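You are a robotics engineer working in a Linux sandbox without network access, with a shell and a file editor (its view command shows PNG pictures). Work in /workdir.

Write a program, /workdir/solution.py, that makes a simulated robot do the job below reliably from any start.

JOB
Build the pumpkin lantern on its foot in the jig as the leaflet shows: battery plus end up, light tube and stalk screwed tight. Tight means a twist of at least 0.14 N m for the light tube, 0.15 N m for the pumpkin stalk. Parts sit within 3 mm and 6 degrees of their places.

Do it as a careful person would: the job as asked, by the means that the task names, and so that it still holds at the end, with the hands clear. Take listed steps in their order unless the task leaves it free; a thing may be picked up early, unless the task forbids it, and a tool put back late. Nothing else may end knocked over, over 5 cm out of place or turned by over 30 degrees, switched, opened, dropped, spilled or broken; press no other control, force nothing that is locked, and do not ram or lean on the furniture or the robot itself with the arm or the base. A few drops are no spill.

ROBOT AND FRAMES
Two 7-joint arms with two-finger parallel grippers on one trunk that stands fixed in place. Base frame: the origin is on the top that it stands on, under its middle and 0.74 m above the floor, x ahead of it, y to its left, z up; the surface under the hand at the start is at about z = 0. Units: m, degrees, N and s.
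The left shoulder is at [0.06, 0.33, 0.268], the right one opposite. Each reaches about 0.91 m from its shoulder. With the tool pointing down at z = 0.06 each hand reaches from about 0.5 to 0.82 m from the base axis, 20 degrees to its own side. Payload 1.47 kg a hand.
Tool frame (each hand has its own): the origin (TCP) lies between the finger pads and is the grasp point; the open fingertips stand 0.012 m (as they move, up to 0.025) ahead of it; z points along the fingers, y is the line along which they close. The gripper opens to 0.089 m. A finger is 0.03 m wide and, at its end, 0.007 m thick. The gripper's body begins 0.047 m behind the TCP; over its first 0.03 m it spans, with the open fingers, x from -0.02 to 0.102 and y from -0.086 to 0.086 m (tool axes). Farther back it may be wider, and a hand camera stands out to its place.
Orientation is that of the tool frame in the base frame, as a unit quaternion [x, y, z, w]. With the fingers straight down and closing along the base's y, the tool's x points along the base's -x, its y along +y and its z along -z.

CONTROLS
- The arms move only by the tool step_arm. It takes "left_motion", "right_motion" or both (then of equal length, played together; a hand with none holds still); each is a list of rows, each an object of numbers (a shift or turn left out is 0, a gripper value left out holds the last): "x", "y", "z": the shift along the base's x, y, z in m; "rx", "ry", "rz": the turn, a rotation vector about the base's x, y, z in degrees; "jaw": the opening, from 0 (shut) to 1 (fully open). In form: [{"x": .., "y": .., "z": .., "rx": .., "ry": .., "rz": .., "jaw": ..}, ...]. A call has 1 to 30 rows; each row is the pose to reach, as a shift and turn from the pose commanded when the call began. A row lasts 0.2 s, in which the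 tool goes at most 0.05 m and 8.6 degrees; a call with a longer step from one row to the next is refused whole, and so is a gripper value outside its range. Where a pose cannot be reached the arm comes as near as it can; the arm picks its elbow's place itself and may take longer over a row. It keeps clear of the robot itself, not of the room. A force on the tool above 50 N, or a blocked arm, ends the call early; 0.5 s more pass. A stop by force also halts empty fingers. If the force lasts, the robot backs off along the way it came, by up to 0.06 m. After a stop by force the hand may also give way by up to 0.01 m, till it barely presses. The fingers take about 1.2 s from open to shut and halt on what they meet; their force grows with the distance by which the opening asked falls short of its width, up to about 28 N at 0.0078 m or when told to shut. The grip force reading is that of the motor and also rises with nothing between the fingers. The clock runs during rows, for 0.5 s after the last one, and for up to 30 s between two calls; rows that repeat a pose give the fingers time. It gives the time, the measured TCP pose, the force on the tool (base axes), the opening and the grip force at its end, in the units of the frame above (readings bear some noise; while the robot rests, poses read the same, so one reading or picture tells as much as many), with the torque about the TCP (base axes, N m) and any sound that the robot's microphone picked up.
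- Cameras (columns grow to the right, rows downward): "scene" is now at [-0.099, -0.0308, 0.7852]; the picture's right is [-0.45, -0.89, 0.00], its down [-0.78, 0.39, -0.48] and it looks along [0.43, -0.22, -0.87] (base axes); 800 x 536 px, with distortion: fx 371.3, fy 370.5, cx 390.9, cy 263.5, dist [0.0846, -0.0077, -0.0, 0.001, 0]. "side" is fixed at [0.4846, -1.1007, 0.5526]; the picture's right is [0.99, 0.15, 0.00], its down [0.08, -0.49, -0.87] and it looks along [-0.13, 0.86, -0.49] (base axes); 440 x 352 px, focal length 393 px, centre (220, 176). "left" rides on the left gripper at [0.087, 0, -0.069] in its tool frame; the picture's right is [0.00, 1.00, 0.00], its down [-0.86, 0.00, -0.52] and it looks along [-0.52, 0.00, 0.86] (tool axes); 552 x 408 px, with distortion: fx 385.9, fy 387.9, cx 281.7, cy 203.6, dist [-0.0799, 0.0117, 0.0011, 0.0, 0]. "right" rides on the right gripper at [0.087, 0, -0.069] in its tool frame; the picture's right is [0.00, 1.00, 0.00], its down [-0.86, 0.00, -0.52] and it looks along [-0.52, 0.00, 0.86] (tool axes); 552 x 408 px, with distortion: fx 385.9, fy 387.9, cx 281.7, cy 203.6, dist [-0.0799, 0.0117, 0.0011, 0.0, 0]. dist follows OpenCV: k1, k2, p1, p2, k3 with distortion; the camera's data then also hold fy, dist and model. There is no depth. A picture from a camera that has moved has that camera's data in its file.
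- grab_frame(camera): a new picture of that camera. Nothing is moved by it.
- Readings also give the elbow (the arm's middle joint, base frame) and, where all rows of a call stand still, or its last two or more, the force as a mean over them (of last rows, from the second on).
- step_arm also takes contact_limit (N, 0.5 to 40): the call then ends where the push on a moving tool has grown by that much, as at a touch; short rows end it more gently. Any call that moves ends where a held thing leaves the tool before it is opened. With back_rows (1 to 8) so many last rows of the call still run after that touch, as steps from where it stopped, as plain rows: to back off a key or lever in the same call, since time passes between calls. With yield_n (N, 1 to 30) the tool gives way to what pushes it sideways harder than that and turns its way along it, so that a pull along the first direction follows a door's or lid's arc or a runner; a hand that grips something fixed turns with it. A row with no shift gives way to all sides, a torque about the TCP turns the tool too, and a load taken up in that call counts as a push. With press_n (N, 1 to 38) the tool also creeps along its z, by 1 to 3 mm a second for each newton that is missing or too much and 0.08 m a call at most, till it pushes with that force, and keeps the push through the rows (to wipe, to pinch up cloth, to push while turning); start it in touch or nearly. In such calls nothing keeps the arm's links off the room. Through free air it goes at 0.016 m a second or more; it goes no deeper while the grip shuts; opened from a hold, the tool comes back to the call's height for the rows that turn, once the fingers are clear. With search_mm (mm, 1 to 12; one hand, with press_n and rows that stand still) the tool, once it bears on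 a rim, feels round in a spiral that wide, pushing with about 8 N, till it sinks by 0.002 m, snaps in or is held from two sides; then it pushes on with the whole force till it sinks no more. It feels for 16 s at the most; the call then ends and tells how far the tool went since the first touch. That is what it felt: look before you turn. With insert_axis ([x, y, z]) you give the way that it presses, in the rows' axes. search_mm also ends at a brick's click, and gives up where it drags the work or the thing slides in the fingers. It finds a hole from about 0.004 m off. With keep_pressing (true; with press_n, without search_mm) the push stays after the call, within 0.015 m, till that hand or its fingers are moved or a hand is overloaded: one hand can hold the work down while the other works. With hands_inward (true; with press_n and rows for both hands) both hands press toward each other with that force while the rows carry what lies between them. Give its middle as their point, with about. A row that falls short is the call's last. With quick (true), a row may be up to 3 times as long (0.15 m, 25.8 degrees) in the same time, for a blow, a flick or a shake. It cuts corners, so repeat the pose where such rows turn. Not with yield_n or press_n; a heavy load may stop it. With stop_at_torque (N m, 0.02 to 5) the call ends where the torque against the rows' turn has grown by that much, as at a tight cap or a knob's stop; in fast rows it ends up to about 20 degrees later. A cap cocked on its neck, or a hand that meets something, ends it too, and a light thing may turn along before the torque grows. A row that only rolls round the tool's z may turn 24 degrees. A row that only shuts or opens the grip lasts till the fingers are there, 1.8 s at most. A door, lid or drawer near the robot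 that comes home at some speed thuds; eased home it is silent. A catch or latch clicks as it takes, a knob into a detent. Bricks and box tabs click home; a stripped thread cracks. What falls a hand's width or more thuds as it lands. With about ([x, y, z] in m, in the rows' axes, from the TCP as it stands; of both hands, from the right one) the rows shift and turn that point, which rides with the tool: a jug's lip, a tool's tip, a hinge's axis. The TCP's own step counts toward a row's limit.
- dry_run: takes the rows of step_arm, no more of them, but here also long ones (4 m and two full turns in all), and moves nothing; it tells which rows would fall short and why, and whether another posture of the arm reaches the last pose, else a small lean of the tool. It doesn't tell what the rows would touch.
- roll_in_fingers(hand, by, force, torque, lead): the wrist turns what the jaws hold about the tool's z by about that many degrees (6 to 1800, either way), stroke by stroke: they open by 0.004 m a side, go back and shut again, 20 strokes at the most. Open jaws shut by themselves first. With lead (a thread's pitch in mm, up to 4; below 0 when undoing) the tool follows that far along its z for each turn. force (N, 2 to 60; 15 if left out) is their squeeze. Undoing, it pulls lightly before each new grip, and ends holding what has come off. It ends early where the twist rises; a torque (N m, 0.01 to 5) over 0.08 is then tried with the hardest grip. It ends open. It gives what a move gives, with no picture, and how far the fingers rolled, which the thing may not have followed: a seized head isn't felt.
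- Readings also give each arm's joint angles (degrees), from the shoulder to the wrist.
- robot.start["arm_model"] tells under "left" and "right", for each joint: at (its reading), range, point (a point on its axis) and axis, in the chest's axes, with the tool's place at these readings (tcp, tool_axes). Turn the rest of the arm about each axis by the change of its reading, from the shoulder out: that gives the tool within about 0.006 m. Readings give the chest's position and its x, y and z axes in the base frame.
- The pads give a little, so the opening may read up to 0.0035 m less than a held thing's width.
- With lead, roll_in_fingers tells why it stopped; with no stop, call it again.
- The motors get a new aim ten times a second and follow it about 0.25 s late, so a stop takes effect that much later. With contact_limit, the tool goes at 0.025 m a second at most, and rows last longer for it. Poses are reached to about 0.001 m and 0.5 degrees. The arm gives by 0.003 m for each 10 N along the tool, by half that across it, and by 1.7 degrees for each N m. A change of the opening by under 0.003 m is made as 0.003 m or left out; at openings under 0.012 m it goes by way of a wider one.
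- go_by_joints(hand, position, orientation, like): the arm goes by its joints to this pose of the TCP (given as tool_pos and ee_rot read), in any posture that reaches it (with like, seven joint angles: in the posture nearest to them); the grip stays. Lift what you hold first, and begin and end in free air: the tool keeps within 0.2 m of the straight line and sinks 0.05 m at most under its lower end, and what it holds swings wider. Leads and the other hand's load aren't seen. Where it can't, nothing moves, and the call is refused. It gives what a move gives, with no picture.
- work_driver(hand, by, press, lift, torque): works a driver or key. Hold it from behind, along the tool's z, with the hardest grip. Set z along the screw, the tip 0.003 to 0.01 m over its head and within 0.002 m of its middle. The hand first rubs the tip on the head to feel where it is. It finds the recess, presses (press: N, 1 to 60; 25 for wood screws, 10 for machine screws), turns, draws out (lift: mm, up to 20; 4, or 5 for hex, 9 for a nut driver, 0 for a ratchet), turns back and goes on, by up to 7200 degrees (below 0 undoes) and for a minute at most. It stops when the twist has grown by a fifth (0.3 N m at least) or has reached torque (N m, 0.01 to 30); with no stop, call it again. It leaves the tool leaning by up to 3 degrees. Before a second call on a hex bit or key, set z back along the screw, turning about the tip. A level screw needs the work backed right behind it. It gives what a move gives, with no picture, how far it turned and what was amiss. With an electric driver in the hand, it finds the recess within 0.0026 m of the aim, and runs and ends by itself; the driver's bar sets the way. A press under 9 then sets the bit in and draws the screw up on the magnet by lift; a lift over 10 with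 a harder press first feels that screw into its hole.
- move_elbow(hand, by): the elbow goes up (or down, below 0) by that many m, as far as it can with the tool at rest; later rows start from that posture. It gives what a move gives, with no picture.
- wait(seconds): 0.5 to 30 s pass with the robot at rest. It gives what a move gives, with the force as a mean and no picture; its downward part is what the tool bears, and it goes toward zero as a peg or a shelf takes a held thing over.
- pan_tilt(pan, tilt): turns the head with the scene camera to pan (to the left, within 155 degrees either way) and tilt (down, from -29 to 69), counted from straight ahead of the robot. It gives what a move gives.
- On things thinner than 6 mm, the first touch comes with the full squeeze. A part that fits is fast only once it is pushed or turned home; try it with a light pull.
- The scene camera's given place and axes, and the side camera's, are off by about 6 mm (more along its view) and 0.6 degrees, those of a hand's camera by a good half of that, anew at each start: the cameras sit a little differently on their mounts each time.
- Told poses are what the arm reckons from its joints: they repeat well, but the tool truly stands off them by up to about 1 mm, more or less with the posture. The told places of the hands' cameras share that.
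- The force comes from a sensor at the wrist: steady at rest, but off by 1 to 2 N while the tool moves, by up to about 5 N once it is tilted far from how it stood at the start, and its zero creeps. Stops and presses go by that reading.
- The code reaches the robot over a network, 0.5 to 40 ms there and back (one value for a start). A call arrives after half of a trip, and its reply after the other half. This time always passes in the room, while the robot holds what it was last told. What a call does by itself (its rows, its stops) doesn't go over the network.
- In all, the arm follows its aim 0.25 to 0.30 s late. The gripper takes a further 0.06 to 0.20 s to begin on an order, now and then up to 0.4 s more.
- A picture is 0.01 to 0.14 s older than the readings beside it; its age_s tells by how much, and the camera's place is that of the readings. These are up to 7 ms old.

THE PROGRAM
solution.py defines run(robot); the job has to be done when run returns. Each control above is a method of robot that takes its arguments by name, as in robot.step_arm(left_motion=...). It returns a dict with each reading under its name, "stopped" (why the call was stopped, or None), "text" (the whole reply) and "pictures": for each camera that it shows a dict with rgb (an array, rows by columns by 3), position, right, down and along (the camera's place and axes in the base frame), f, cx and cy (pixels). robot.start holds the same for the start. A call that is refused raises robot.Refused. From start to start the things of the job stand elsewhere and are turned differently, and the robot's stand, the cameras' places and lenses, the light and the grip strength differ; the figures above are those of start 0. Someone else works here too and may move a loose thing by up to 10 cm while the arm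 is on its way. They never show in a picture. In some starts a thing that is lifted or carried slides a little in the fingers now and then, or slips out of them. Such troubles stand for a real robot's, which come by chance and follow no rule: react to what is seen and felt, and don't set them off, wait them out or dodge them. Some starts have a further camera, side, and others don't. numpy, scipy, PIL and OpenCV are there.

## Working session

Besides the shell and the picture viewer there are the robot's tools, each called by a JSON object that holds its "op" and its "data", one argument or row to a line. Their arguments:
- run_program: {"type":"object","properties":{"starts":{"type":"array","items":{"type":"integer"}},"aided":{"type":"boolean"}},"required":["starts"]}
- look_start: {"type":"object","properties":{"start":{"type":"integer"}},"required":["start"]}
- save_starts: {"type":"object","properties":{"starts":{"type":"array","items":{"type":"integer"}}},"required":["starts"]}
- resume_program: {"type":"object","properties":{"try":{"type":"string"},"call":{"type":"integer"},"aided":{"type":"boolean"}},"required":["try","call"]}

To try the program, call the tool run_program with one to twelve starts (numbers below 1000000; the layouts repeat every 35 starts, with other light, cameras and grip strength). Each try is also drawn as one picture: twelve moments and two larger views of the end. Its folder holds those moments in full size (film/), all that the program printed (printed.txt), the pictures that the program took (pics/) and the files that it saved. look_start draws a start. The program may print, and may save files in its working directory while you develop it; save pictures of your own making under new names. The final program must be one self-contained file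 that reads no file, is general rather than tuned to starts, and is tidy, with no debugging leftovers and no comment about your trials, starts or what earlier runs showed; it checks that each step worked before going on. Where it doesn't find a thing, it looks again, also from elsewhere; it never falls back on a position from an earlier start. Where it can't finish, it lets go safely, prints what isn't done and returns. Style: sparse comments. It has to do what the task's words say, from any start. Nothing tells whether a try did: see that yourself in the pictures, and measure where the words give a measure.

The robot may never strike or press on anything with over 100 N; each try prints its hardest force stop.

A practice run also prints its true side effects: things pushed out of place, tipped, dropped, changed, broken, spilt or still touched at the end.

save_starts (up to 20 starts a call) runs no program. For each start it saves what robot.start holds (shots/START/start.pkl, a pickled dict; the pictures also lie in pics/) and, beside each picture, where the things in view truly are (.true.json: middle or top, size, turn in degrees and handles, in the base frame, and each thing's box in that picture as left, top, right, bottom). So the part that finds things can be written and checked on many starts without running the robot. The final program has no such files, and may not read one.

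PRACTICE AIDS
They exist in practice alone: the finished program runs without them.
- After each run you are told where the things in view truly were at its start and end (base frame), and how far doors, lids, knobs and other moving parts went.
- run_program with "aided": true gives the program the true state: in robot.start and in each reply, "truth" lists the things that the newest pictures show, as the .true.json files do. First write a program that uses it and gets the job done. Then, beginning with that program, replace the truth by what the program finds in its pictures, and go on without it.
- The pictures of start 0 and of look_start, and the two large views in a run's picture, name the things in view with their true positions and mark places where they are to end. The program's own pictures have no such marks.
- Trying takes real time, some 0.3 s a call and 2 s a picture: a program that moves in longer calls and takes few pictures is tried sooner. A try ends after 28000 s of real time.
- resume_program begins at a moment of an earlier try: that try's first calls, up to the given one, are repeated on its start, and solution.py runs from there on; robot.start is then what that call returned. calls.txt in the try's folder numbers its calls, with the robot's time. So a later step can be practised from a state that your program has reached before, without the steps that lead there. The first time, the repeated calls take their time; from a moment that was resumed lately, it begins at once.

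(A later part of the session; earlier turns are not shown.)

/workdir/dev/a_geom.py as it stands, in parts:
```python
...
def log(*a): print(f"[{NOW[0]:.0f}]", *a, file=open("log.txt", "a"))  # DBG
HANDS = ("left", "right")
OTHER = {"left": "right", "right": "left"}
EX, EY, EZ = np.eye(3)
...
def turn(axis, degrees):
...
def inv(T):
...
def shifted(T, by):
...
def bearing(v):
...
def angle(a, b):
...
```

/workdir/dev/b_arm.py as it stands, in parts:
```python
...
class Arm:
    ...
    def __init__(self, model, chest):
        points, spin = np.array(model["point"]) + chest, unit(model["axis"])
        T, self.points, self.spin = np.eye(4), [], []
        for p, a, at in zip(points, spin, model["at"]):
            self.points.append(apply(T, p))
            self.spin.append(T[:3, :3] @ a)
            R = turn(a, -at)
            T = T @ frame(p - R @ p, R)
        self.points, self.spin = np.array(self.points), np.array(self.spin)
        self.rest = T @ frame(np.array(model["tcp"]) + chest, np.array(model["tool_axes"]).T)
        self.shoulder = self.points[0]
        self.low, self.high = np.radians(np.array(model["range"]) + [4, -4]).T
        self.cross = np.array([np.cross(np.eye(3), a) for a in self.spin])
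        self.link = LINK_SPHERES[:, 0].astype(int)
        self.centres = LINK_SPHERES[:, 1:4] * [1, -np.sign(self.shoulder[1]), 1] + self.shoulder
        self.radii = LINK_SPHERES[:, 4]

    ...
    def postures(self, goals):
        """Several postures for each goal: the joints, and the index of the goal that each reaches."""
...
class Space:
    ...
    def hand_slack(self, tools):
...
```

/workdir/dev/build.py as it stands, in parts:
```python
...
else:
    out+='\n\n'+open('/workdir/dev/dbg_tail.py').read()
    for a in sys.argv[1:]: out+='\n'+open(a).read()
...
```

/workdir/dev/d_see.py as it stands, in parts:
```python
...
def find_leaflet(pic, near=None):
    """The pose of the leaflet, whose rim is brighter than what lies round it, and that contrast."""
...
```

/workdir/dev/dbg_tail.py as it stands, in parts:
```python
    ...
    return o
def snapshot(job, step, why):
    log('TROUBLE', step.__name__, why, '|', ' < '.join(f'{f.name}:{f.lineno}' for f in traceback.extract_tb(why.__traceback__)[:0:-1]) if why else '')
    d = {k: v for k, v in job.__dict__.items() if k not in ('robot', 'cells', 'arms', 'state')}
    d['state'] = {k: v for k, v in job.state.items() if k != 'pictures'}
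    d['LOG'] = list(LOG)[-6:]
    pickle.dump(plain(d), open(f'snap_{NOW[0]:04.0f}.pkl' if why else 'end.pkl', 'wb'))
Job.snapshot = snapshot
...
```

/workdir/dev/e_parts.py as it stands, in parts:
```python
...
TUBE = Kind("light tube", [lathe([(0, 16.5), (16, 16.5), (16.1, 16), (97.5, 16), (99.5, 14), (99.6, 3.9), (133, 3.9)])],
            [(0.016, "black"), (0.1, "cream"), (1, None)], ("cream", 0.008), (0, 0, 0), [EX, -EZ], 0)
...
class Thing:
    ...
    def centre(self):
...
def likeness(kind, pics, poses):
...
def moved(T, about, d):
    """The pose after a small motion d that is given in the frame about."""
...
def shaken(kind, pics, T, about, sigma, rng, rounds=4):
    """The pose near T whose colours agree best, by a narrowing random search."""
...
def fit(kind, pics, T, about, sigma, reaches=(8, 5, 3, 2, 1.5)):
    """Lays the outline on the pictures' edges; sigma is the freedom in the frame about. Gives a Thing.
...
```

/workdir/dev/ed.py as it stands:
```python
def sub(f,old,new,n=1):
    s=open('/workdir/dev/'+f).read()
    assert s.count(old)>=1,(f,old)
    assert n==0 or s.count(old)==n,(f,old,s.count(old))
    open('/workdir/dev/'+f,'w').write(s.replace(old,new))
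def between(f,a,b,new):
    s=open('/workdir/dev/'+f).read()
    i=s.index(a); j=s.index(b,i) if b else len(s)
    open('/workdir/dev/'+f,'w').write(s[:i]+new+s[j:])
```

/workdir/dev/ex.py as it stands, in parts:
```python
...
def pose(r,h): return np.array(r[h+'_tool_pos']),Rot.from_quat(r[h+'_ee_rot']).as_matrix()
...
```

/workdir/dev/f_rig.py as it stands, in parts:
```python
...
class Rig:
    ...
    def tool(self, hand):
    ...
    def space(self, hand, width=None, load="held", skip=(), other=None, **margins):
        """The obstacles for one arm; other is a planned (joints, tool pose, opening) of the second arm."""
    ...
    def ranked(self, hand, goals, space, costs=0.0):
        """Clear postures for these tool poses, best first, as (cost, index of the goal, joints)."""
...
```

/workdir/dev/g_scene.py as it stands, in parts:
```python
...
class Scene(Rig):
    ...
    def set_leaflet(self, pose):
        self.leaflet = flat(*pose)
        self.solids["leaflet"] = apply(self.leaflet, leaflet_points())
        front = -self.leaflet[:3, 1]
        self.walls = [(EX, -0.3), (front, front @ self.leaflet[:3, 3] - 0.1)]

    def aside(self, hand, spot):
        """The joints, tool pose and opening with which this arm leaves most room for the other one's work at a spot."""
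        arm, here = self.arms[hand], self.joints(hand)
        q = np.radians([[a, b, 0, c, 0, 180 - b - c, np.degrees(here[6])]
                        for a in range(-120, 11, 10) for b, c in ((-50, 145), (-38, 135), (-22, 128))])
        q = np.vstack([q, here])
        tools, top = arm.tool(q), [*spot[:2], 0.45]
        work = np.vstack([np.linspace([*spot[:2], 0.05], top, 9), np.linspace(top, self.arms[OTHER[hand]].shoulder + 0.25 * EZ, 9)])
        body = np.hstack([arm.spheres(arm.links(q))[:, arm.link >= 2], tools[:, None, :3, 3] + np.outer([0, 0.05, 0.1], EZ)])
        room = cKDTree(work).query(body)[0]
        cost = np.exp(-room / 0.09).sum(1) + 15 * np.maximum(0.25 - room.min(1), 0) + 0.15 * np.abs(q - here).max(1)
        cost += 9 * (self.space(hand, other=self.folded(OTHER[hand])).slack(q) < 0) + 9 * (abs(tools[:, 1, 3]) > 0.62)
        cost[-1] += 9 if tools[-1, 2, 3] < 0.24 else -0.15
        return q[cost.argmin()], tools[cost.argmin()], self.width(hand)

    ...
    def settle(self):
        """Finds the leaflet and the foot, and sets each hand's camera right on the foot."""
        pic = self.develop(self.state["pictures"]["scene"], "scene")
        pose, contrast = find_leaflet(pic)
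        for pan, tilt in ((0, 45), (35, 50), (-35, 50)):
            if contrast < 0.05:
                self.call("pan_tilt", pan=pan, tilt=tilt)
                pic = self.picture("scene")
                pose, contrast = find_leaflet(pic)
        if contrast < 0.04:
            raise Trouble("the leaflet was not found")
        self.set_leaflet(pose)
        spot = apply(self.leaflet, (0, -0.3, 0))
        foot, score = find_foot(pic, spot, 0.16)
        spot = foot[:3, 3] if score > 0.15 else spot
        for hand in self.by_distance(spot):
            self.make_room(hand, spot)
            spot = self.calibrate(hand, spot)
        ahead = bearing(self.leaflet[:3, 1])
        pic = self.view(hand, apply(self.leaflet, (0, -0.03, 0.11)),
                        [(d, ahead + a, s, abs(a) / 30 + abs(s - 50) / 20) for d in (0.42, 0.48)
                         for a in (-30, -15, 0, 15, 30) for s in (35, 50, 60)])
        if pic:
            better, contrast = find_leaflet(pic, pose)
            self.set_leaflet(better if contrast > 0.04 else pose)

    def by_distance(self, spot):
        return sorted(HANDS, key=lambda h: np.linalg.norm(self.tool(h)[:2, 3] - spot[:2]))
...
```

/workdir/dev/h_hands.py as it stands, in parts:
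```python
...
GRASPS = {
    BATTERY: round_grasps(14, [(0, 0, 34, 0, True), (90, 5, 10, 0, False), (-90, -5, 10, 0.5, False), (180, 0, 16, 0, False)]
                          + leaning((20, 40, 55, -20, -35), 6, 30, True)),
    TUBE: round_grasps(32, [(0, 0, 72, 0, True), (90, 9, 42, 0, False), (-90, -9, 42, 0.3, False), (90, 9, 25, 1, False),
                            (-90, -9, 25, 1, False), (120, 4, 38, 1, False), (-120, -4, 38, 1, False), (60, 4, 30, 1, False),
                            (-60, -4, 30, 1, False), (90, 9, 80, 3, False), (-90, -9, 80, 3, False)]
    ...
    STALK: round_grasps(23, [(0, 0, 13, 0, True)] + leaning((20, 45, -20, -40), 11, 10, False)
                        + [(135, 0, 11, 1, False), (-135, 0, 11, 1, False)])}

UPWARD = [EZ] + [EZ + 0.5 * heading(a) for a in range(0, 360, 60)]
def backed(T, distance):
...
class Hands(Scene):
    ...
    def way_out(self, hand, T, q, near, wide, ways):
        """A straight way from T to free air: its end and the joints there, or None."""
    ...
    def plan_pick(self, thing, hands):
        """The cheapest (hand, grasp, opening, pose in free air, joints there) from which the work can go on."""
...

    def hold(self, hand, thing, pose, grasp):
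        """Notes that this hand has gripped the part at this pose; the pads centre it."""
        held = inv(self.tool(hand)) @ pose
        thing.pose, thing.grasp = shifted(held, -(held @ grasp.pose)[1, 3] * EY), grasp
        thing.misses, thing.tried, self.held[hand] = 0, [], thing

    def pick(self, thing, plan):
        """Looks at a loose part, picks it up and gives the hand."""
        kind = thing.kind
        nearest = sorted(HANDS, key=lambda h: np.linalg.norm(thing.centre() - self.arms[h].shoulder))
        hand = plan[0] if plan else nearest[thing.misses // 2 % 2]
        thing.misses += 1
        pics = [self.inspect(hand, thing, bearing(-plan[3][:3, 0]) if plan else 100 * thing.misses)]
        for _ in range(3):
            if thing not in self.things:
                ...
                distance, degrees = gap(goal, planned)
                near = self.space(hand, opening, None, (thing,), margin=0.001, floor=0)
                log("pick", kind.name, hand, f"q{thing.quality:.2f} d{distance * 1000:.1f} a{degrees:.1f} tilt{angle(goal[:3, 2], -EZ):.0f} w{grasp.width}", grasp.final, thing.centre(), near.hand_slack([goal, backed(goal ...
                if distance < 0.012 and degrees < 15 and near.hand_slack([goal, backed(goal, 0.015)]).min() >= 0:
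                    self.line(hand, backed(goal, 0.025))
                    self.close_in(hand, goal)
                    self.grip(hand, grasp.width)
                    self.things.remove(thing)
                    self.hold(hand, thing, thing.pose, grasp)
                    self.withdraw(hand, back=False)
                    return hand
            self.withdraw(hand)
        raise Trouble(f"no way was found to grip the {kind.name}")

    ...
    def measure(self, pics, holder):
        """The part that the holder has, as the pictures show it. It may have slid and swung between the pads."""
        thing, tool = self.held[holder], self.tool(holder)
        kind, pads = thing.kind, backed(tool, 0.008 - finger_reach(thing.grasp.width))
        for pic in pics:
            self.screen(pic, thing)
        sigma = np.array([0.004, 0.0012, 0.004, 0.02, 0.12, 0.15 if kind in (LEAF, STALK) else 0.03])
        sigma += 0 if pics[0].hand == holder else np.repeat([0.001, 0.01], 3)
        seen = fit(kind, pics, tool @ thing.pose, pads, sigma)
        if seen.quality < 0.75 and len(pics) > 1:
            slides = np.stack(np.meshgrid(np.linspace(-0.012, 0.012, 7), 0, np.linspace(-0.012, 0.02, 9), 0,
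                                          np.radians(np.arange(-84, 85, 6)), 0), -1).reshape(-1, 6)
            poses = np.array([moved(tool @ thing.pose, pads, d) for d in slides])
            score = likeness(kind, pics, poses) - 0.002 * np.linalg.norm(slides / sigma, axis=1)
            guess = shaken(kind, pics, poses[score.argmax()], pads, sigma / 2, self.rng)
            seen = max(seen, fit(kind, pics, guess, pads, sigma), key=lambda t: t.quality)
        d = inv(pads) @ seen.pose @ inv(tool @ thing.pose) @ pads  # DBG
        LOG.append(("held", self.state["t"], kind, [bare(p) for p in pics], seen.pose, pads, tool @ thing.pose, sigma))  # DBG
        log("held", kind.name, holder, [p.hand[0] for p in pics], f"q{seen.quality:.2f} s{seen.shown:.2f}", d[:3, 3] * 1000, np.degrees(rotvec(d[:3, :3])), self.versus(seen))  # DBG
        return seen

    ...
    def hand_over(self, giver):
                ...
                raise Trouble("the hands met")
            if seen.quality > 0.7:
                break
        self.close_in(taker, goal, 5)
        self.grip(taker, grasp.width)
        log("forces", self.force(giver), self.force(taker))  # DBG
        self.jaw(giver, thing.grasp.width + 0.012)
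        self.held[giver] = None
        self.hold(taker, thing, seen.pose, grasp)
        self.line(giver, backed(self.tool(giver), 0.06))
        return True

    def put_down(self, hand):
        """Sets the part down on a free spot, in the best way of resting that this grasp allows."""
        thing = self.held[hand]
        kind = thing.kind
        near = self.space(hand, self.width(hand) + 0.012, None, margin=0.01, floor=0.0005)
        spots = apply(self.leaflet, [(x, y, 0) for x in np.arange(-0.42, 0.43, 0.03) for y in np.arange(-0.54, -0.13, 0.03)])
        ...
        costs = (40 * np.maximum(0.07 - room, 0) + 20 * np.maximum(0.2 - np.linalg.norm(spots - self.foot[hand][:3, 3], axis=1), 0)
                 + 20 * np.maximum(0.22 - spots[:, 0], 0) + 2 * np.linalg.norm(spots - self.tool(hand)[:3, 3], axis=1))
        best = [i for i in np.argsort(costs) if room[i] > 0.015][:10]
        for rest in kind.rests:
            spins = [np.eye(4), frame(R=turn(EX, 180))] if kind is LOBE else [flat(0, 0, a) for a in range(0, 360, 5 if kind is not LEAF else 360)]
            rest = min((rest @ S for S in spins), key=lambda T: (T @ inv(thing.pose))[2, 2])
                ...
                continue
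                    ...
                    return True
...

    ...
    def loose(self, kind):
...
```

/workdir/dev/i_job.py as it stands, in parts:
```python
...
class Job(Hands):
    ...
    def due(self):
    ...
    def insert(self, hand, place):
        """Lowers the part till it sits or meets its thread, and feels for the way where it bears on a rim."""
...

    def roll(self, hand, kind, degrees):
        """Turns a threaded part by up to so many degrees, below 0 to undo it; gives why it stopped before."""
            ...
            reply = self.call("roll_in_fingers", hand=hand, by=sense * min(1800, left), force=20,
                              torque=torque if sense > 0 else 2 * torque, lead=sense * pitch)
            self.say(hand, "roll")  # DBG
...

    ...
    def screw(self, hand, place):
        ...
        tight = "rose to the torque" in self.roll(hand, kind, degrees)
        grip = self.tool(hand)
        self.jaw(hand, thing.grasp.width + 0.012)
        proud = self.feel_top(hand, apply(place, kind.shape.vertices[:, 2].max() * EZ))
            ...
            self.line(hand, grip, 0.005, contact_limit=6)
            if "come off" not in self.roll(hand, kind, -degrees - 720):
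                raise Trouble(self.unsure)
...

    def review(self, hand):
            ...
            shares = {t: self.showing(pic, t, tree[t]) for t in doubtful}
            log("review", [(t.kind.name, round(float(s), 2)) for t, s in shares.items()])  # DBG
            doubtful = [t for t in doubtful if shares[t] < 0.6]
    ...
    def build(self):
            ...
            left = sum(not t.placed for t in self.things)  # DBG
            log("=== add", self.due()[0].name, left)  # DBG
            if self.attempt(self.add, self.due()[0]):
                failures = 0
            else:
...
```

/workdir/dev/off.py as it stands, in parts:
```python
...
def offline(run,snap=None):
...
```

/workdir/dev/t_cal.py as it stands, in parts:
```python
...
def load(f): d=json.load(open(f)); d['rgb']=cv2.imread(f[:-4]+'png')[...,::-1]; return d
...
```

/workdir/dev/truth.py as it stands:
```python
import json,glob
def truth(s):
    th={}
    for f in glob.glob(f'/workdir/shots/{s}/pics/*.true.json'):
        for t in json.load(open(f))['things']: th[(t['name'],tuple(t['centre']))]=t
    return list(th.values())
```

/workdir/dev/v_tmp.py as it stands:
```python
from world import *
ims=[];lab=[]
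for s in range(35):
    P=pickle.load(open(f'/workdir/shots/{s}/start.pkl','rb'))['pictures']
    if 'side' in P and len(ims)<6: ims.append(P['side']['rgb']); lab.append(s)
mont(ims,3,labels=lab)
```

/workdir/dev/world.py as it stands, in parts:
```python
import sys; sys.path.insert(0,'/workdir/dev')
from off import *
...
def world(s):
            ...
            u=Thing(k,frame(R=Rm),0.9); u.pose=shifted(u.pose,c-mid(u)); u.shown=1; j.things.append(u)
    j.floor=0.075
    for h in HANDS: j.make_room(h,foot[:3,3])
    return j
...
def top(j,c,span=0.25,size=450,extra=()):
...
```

```bash
cd /workdir; cut -c1-220 runs/031_start6/log.txt | sed "s/'//g; s/, 0.1[0-9]*)/)/g; s/, 0.0[0-9]*)/)/g"
```

```text
[899] above [(crown, 128.0), ( leaf, -49.0), ( tube, 48.0), (stalk, -174.0), ( foot, -43.0)] M [0.08, -0.01, -0.01] F [-0.1, -0.6, -0.4]
[904] gripped [(crown, 128.0), ( leaf, -49.0), ( tube, 48.0), (stalk, -174.0), ( foot, -43.0)] M [0.05, -0.02, -0.01] F [-0.9, -0.5, -0.3]
[905] spin -2 -> -74.9 [(crown, 126.0), ( leaf, -51.0), ( tube, 46.0), (stalk, -176.0), ( foot, -45.0)] M [0.03, -0.04, 0.02] F [-0.1, -0.2, -0.2]
[906] spin -2 -> -76.8 [(crown, 124.0), ( leaf, -53.0), ( tube, 44.0), (stalk, -178.0), ( foot, -47.0)] M [0.03, -0.02, 0.15] F [-0.9, -1.4, -0.3]
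[908] spin -2 -> -78.7 [(crown, 123.0), ( leaf, -54.0), ( tube, 43.0), (stalk, -179.0), ( foot, -47.0)] M [0.05, -0.02, 0.26] F [-0.4, -0.6, -0.4]
[909] spin -2 -> -80.8 [(crown, 123.0), ( leaf, -54.0), ( tube, 43.0), (stalk, -179.0), ( foot, -47.0)] M [0.04, -0.05, 0.24] F [-0.8, -0.6, -0.3]
[910] spin -2 -> -82.5 [(crown, 123.0), ( leaf, -54.0), ( tube, 43.0), (stalk, -179.0), ( foot, -47.0)] M [0.02, -0.04, 0.22] F [-0.4, -0.6, -0.4]
[912] spin -2 -> -84.7 [(crown, 123.0), ( leaf, -54.0), ( tube, 43.0), (stalk, -179.0), ( foot, -47.0)] M [0.06, 0.02, 0.18] F [-1.2, -0.7, -0.3]
[913] spin -2 -> -86.9 [(crown, 123.0), ( leaf, -54.0), ( tube, 43.0), (stalk, -180.0), ( foot, -47.0)] M [0.05, -0.01, 0.18] F [-1.3, -0.4, -0.6]
[915] spin -2 -> -88.9 [(crown, 123.0), ( leaf, -54.0), ( tube, 43.0), (stalk, -180.0), ( foot, -47.0)] M [0.05, -0.02, 0.16] F [-0.5, -0.7, -0.5]
[916] spin -2 -> -91.0 [(crown, 123.0), ( leaf, -54.0), ( tube, 43.0), (stalk, -180.0), ( foot, -47.0)] M [0.03, 0.01, 0.15] F [-0.3, -0.3, -0.4]
[917] spin -2 -> -92.8 [(crown, 123.0), ( leaf, -54.0), ( tube, 43.0), (stalk, -180.0), ( foot, -47.0)] M [0.04, -0.02, 0.14] F [-0.5, -0.4, -0.5]
[919] spin -2 -> -94.9 [(crown, 123.0), ( leaf, -54.0), ( tube, 43.0), (stalk, -180.0), ( foot, -47.0)] M [0.01, -0.02, 0.13] F [-0.2, -0.4, -0.6]
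[920] spin -2 -> -97.0 [(crown, 123.0), ( leaf, -54.0), ( tube, 43.0), (stalk, -180.0), ( foot, -47.0)] M [0.04, -0.06, 0.1] F [-0.5, -0.6, -0.4]
[922] spin -2 -> -98.9 [(crown, 123.0), ( leaf, -54.0), ( tube, 43.0), (stalk, -180.0), ( foot, -47.0)] M [0.01, 0.09, 0.07] F [-2.5, -0.2, -0.1]
[923] spin -2 -> -100.9 [(crown, 123.0), ( leaf, -54.0), ( tube, 43.0), (stalk, -180.0), ( foot, -47.0)] M [0.04, 0.0, 0.05] F [-1.0, -0.7, -0.3]
[924] spin -2 -> -103.1 [(crown, 123.0), ( leaf, -54.0), ( tube, 43.0), (stalk, -180.0), ( foot, -47.0)] M [0.04, -0.01, 0.04] F [-0.7, -0.4, -0.4]
[926] spin -2 -> -105.0 [(crown, 123.0), ( leaf, -54.0), ( tube, 43.0), (stalk, -180.0), ( foot, -47.0)] M [0.05, -0.05, 0.13] F [-0.9, -1.3, -0.1]
[927] spin -2 -> -107.1 [(crown, 123.0), ( leaf, -54.0), ( tube, 43.0), (stalk, -180.0), ( foot, -47.0)] M [0.05, -0.05, 0.16] F [-0.7, -1.1, -0.4]
[928] spin -2 -> -108.8 [(crown, 123.0), ( leaf, -54.0), ( tube, 43.0), (stalk, -180.0), ( foot, -47.0)] M [0.04, -0.03, 0.13] F [-0.6, -0.7, -0.5]
[930] spin -2 -> -110.9 [(crown, 123.0), ( leaf, -54.0), ( tube, 43.0), (stalk, -180.0), ( foot, -47.0)] M [0.03, -0.03, 0.21] F [-1.0, -0.5, -0.4]
[931] spin -2 -> -112.7 [(crown, 123.0), ( leaf, -54.0), ( tube, 43.0), (stalk, -180.0), ( foot, -47.0)] M [-0.01, -0.07, 0.26] F [-0.7, -0.8, -0.4]
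[933] spin -2 -> -114.5 [(crown, 122.0), ( leaf, -55.0), ( tube, 43.0), (stalk, 180.0), ( foot, -47.0)] M [0.08, 0.06, 0.35] F [-2.4, -0.3, 0.1]
[934] spin -2 -> -116.4 [(crown, 122.0), ( leaf, -55.0), ( tube, 43.0), (stalk, 179.0), ( foot, -47.0)] M [0.03, -0.02, 0.3] F [-0.5, -0.4, -0.2]
[935] open [(crown, 122.0), ( leaf, -55.0), ( tube, 43.0), (stalk, 179.0), ( foot, -47.0)] M [0.03, 0.01, -0.01] F [0.1, -0.3, -0.3]
```

```bash
cd /workdir; python3 - <<'E'
import glob,re,numpy as np
np.set_printoptions(linewidth=200,suppress=True)
rows=[]
for f in glob.glob('runs/021_start*/moves.txt'):
    for l in open(f):
        if 'go_by_joints' in l:
            a=[eval(x) for x in re.findall(r'\[[^\]]*\]',l)]
            q=np.array(a[0] if ' left ' in l else a[1]); rows.append((q,np.array(a[2]),f[5:16],l[:6],' left ' in l))
Q=np.array([r[0] for r in rows]);L=np.array([r[1] for r in rows]); d=abs(Q-L).max(1)
print(len(d),np.percentile(d,[50,75,90,95,99]))
for lo,hi in [(-130,-70),(-70,-60),(-60,-50),(-50,-40),(-40,-20),(-20,0),(0,30),(30,100)]:
    m=(L[:,1]>=lo)&(L[:,1]<hi); print('q2',lo,hi,m.sum(),np.percentile(d[m],[50,90,100]) if m.any() else '')
for lo,hi in [(0,60),(60,100),(100,130),(130,140),(140,150),(150,180)]:
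    m=(L[:,3]>=lo)&(L[:,3]<hi); print('q4',lo,hi,m.sum(),np.percentile(d[m],[50,90,100]) if m.any() else '')
for i in np.argsort(-d)[:16]: print(rows[i][2:],Q[i],L[i])
import pickle; print(pickle.load(open('shots/0/start.pkl','rb'))['arm_model']['left']['range'])
E
grep -h refused runs/021*/log.txt | cut -c1-150
```

```text
[728] refused left [ -58.  -58.   14.  114. -147.  -80.  -19.] [-21. -74.  26. 133. -77.  -5. -65.]
[731] refused left [ -9. -68.  26. 132. -90.   6. -59.] [  16.  -90.   37.  153.   -7.   70. -110.]
[127] refused right [ 10.  20.  -4. 110. -41.  -8.  54.] [ 21.  20.  -4. 108. -95. -65.  57.]
[117] refused right [ -2. -11.   2. 150.   2.  40. 138.] [ 22.   5.   1. 148. -12.  -9.  72.]Traceback (most recent call last):
  File "<stdin>", line 9, in <module>
    return umr_maximum(a, axis, None, out, keepdims, initial, where)
numpy.exceptions.AxisError: axis 1 is out of bounds for array of dimension 1
```

```bash
cd /workdir/dev; cat > /tmp/e.py <<'E'
import sys; sys.path.insert(0,'/workdir/dev')
from ed import *
between('g_scene.py','        front = -self.leaflet[:3, 1]','    def aside','''        # The wall behind it runs square to the foot, and nearly so to the leaflet.
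        backs = [T[:3, 1] for T in self.foot.values()] or [turn(EZ, a) @ self.leaflet[:3, 1] for a in (-5, 5)]
        self.walls = [(EX, -0.3)] + [(-back, -back @ self.leaflet[:3, 3] - 0.085) for back in backs]

''')
sub('g_scene.py','''        if pic:
            better, contrast = find_leaflet(pic, pose)
            self.set_leaflet(better if contrast > 0.04 else pose)
''','''        better, contrast = find_leaflet(pic, pose) if pic else (None, 0)
        self.set_leaflet(better if contrast > 0.04 else pose)
''')
between('h_hands.py','    def hold(self','    def pick(','''    def hold(self, hand, thing, pose, grasp, goal):
        """Notes that this hand, sent to the goal, has gripped the part at this pose; the pads centre it."""
        to_tool = inv(self.tool(hand))
        thing.pose, thing.grasp = shifted(to_tool @ pose, -(to_tool @ goal)[1, 3] * EY), grasp
        thing.misses, thing.tried, self.held[hand] = 0, [], thing

''')
sub('h_hands.py','self.hold(hand, thing, thing.pose, grasp)','self.hold(hand, thing, thing.pose, grasp, goal)')
sub('h_hands.py','self.hold(taker, thing, seen.pose, grasp)','self.hold(taker, thing, seen.pose, grasp, goal)')
between('h_hands.py','        if seen.quality < 0.75 and len(pics) > 1:','        d = inv(pads)','''        if seen.quality < 0.75:
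            guess = tool @ thing.pose
            if len(pics) > 1:
                slides = np.stack(np.meshgrid(np.linspace(-0.012, 0.012, 7), 0, np.linspace(-0.012, 0.02, 9), 0,
                                              np.radians(np.arange(-84, 85, 6)), 0), -1).reshape(-1, 6)
                poses = np.array([moved(guess, pads, d) for d in slides])
                guess = poses[np.argmax(likeness(kind, pics, poses) - 0.002 * np.linalg.norm(slides / sigma, axis=1))]
            guess = shaken(kind, pics, guess, pads, sigma * [0.5, 0.5, 0.5, 0.5, 0.5, 1], self.rng)
            other = fit(kind, pics, guess, pads, sigma)
            seen = other if other.quality > seen.quality + 0.03 else seen
''')
sub('h_hands.py','''                 + 20 * np.maximum(0.22 - spots[:, 0], 0) + 2''','''                 + sum(30 * np.maximum(0.33 - np.linalg.norm((spots - arm.shoulder)[:, :2], axis=1), 0) for arm in self.arms.values())
                 + 20 * np.maximum(0.22 - spots[:, 0], 0) + 2''')
sub('h_hands.py','for rest in kind.rests:\n            spins','for rest in sorted(kind.rests, key=lambda T: T[2, 2] < 0.99):\n            spins')
sub('h_hands.py','[(135, 0, 11, 1, False), (-135, 0, 11, 1, False)]','[(135, 0, 11, 6, False), (-135, 0, 11, 6, False)]')
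sub('i_job.py','''        grip = self.tool(hand)
''','''        if tight and kind is TUBE:  # firmer than the stalk, which would else turn it on and the leaf with it
            self.roll(hand, kind, 40, 1.3)
        grip = self.tool(hand)
''')
sub('i_job.py','def roll(self, hand, kind, degrees):','def roll(self, hand, kind, degrees, firmness=1.0):')
sub('i_job.py','torque=torque if sense > 0 else 2 * torque','torque=firmness * torque')
sub('i_job.py','self.roll(hand, kind, -degrees - 720)','self.roll(hand, kind, -degrees - 720, 2.0)')
sub('i_job.py','''            log("review", [''','''            log("yaws", [(t["name"][-5:], t["yaw"]) for t in self.truth or [] if t["name"][-4:] in ("leaf", "foot", "tube")], round(bearing(self.foot[hand][:3, 0]), 1))  # DBG
            log("review", [''')
sub('i_job.py','''            log("=== add", self.due()[0].name, left)  # DBG
''','''            log("=== add", self.due()[0].name, left)  # DBG
            self.snapshot(None, None, True)  # DBG
''')
sub('dbg_tail.py',"def snapshot(job, step, why):\n    log(","def snapshot(job, step, why, quiet=False):\n    if not quiet: log(")
sub('dbg_tail.py',"d['LOG'] = list(LOG)[-6:]","d['LOG'] = [] if quiet else list(LOG)[-6:]")
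sub('dbg_tail.py',"open(f'snap_{NOW[0]:04.0f}.pkl' if why else","open(f'step_{NOW[0]:04.0f}.pkl' if quiet else f'snap_{NOW[0]:04.0f}.pkl' if why else")
sub('world.py',"    j.floor=0.075\n","    j.floor=0.075; j.set_leaflet((*j.leaflet[:2,3],bearing(j.leaflet[:3,0])))\n")
E
python3 /tmp/e.py; cat > /tmp/t.py <<'E'
from world import *
j=offline('021_start7',492); j.__class__=Sim
t=j.loose(TUBE)[0]; print(t.centre(),t.pose[:3,2],t.misses,t.quality,len(t.tried))
for h in HANDS:
    print(h,np.degrees(j.aside(OTHER[h],t.centre())[0]).round())
    p=j.plan_pick(t,[h]); print(p and (p[1].cost,p[1].final,angle(p[3][:3,2],-EZ)))
    idle=j.aside(OTHER[h],t.centre())
    gs=[g for g in GRASPS[TUBE] if (t.pose@g.pose)[2,2]<-0.9]; tools=np.array([t.pose@g.pose for g in gs])
    near=j.space(h,0.046,None,(t,),idle,margin=0.003,floor=0.0005)
    print(near.hand_slack(tools)*1000); q,i=j.arms[h].postures(tools); print(len(q)); print(near.why(q)[:12]*1000)
E
cp /tmp/t.py v_tmp.py; python3 v_tmp.py
```

```text
[ 0.24 -0.34  0.02] [-0.83  0.56 -0.01] 1 0.8618584622374913 0
left [-90. -38.   0. 135.   0.  83. -33.]
None
[ -3.33  -1.51  -1.43  -1.43  -3.33  -1.51   8.61  -1.36  -1.27  -1.27   8.61  -1.36 -28.41  -1.87 -24.98 -24.98 -28.41  -1.87]
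78
[[ -3.33 153.68    inf -29.77 221.83 113.27 224.88 178.66]
 [ -3.33 153.68    inf -30.05 221.74 113.27 224.88 178.71]
 [ -3.33 153.68    inf -29.48 221.93 113.27 224.88 178.59]
 [ -3.33 153.68    inf -16.41 233.93 113.26 225.41 171.23]
 [ -3.33 153.68  29.83 -51.64 219.28 113.28 225.4  181.09]
 [ -3.33 108.5     inf -16.39 240.83 113.25 225.84 156.47]
 [ -3.33 153.68 -13.55 -61.08 218.08 113.28 225.86 163.77]
 [ -1.51 140.09    inf  26.64 224.69 124.85 212.72 196.89]
 [ -1.51 140.09    inf  26.09 224.44 124.85 212.76 197.06]
 [ -1.51 140.09    inf  27.53 225.11 124.85 212.66 196.63]
 [ -1.51 140.07    inf  39.41 246.51 124.83 213.23 187.76]
 [ -1.51  99.53  55.48  39.45 261.41 124.81 216.09 175.26]]
right [   9.  -50.    0.  145.    0.   85. -113.]
None
[ 8.45 -1.51 -1.43 -1.43  8.45 -1.51  8.61 -1.36 -1.27 -1.27  8.61 -1.36  8.1  -1.87 -1.78 -1.78  8.1  -1.87]
46
[[ -1.51 140.11    inf 360.16 251.09 109.9   44.39  58.34]
 [ -1.51 140.11    inf 360.03 250.94 110.2   43.96  58.34]
 [ -1.51 140.11    inf 360.23 251.17 109.74  44.62  58.34]
 [ -1.51 140.11    inf 368.9  236.79 124.82   8.08  58.34]
 [ -1.51 140.12    inf 387.59 231.67  89.    63.99  58.34]
 [ -1.51 140.12    inf 442.76 277.46  18.57   5.55  35.27]
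 [ -1.51 140.1     inf 290.2  204.59 124.8   38.92  58.34]
 [ -1.51 140.05    inf 360.16 251.25 109.91  44.44  85.15]
 [ -1.51 140.05    inf 360.04 251.1  110.21  44.01  85.15]
 [ -1.51 140.05    inf 360.23 251.33 109.75  44.68  85.15]
 [ -1.51 140.05    inf 368.89 236.95 124.87   8.14  69.63]
 [ -1.51 140.06    inf 387.63 231.68  89.03  64.07  85.15]]
```

```bash
cd /workdir/dev; cat > v_tmp.py <<'E'
from world import *
j=offline('021_start7',492); j.__class__=Sim
t=j.loose(TUBE)[0]
for n,P in j.solids.items():
    d=np.linalg.norm(P-t.centre(),axis=1); print(n,len(P),d.min(),P[d<0.08][:6]*1000, (d<0.08).sum())
for u in j.things: print(u.kind.name,u.centre()*1000,round(u.quality,2),u.placed)
cv2.imwrite('/tmp/a.png',top(j,np.array([0.3,0]),0.5,800)[...,::-1])
E
python3 v_tmp.py
```

```text
mast 1004 0.3556292914219453 [] 0
leaflet 1202 0.2426140601042043 [] 0
foot 780 0.3942528863438014 [] 0
wood 2696 0.22716115374149443 [] 0
battery [302.93 119.95  28.54] 0.82 True
crown [689.95 324.28   5.16] 0.98 False
leaf [  34.79 -152.4     2.23] 0.96 False
lobe [354.1  -50.34  16.58] 0.96 False
lobe [507.41 433.42  16.69] 0.96 False
lobe [166.24 189.61  16.92] 0.87 False
light tube [ 241.42 -335.15   16.62] 0.86 False
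lobe [227.52 235.75  15.59] 0.83 False
stalk [702.15 639.13  12.47] 0.62 False
stalk [ 98.48 -46.66  11.61] 0.94 False
lobe [365.74 196.22  15.35] 0.93 False
lobe [ 42.77 124.49  15.67] 0.58 False
```

View /tmp/a.png

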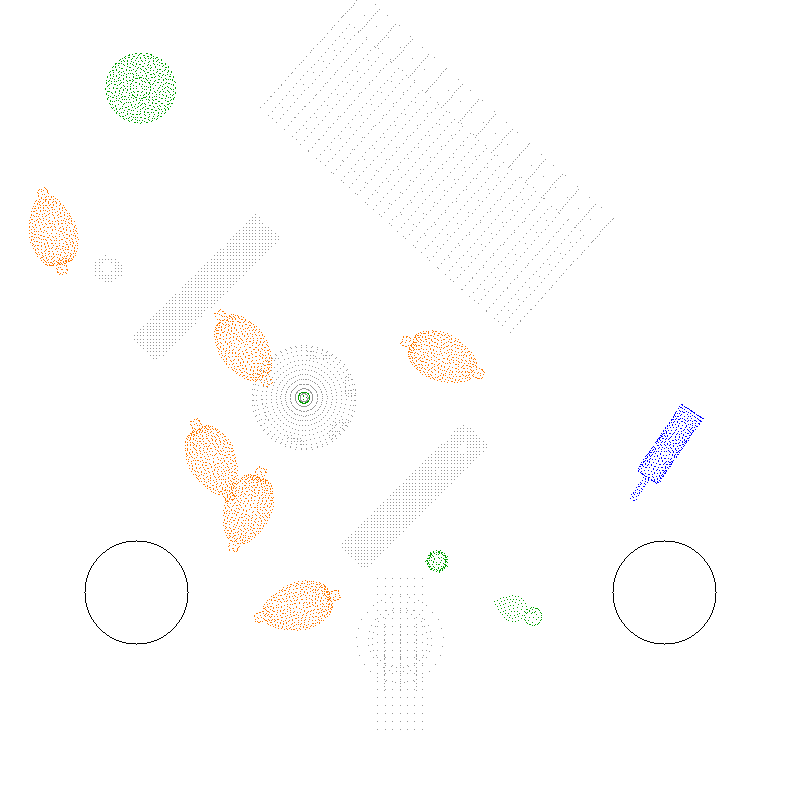

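```bash
cd /workdir/dev; cat > v_tmp.py <<'E'
from world import *
j=offline('021_start7',492); j.__class__=Sim
t=j.loose(TUBE)[0]
for h in HANDS:
    idle=j.aside(OTHER[h],t.centre())
    gs=[g for g in GRASPS[TUBE] if (t.pose@g.pose)[2,2]<-0.45]; tools=np.array([t.pose@g.pose for g in gs])
    near=j.space(h,0.046,None,(t,),idle,margin=0.003,floor=0.0005); wide=j.space(h,0.046,None,other=idle)
    ok=np.flatnonzero(near.hand_slack(tools)>=0); q,i=j.arms[h].postures(tools[ok]); W=near.why(q)
    print(h,len(gs),len(ok),len(q),(W<0).sum(0))
    for c,k,q in j.ranked(h,tools,near)[:8]:
        T=tools[k]; B=backed(T,0.035); print(round(c,1),np.degrees(q).round(),round(angle(T[:3,2],-EZ)),near.hand_slack([backed(T,d) for d in (.012,.024,.035)])*1000, bool(j.way_out(h,B,q,near,wide,[-T[:3,2]]+UPWARD)))
E
python3 v_tmp.py
```

```text
left 73 4 14 [ 0  0  0 14  0  0  0  0]
right 73 12 17 [ 0  0  2  0  0 13  4  0]
```

```bash
cd /workdir/dev; python3 - <<'E'
from ed import *
sub('b_arm.py','''        self.cross = np.array(''','''        self.low[1] = np.radians(-68)
        self.cross = np.array(''')
E
(python3 t_plan.py $(seq 0 17) > /tmp/p1.txt & python3 t_plan.py $(seq 18 34) > /tmp/p2.txt; wait); cat /tmp/p1.txt /tmp/p2.txt | awk 'NF>2'; python3 build.py
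```

```text
0 13s  lobe[ 0.49 -0.25]r c4.0 f0 stalk[ 0.78 -0.23]r c1.0 f0
1 22s  CLEAR lobe
7 24s  CLEAR lobe
11 14s  stalk[ 0.05 -0.22]r c1.0 f0
12 14s  stalk[ 0.09 -0.04]r c1.0 f0
16 16s  lobe[0.27 0.13]r c4.0 f0
26 14s  lobe[0.49 0.05]l c4.0 f0
33 28s  lobe[0.19 0.14]r c4.0 f0
2142 lines
```

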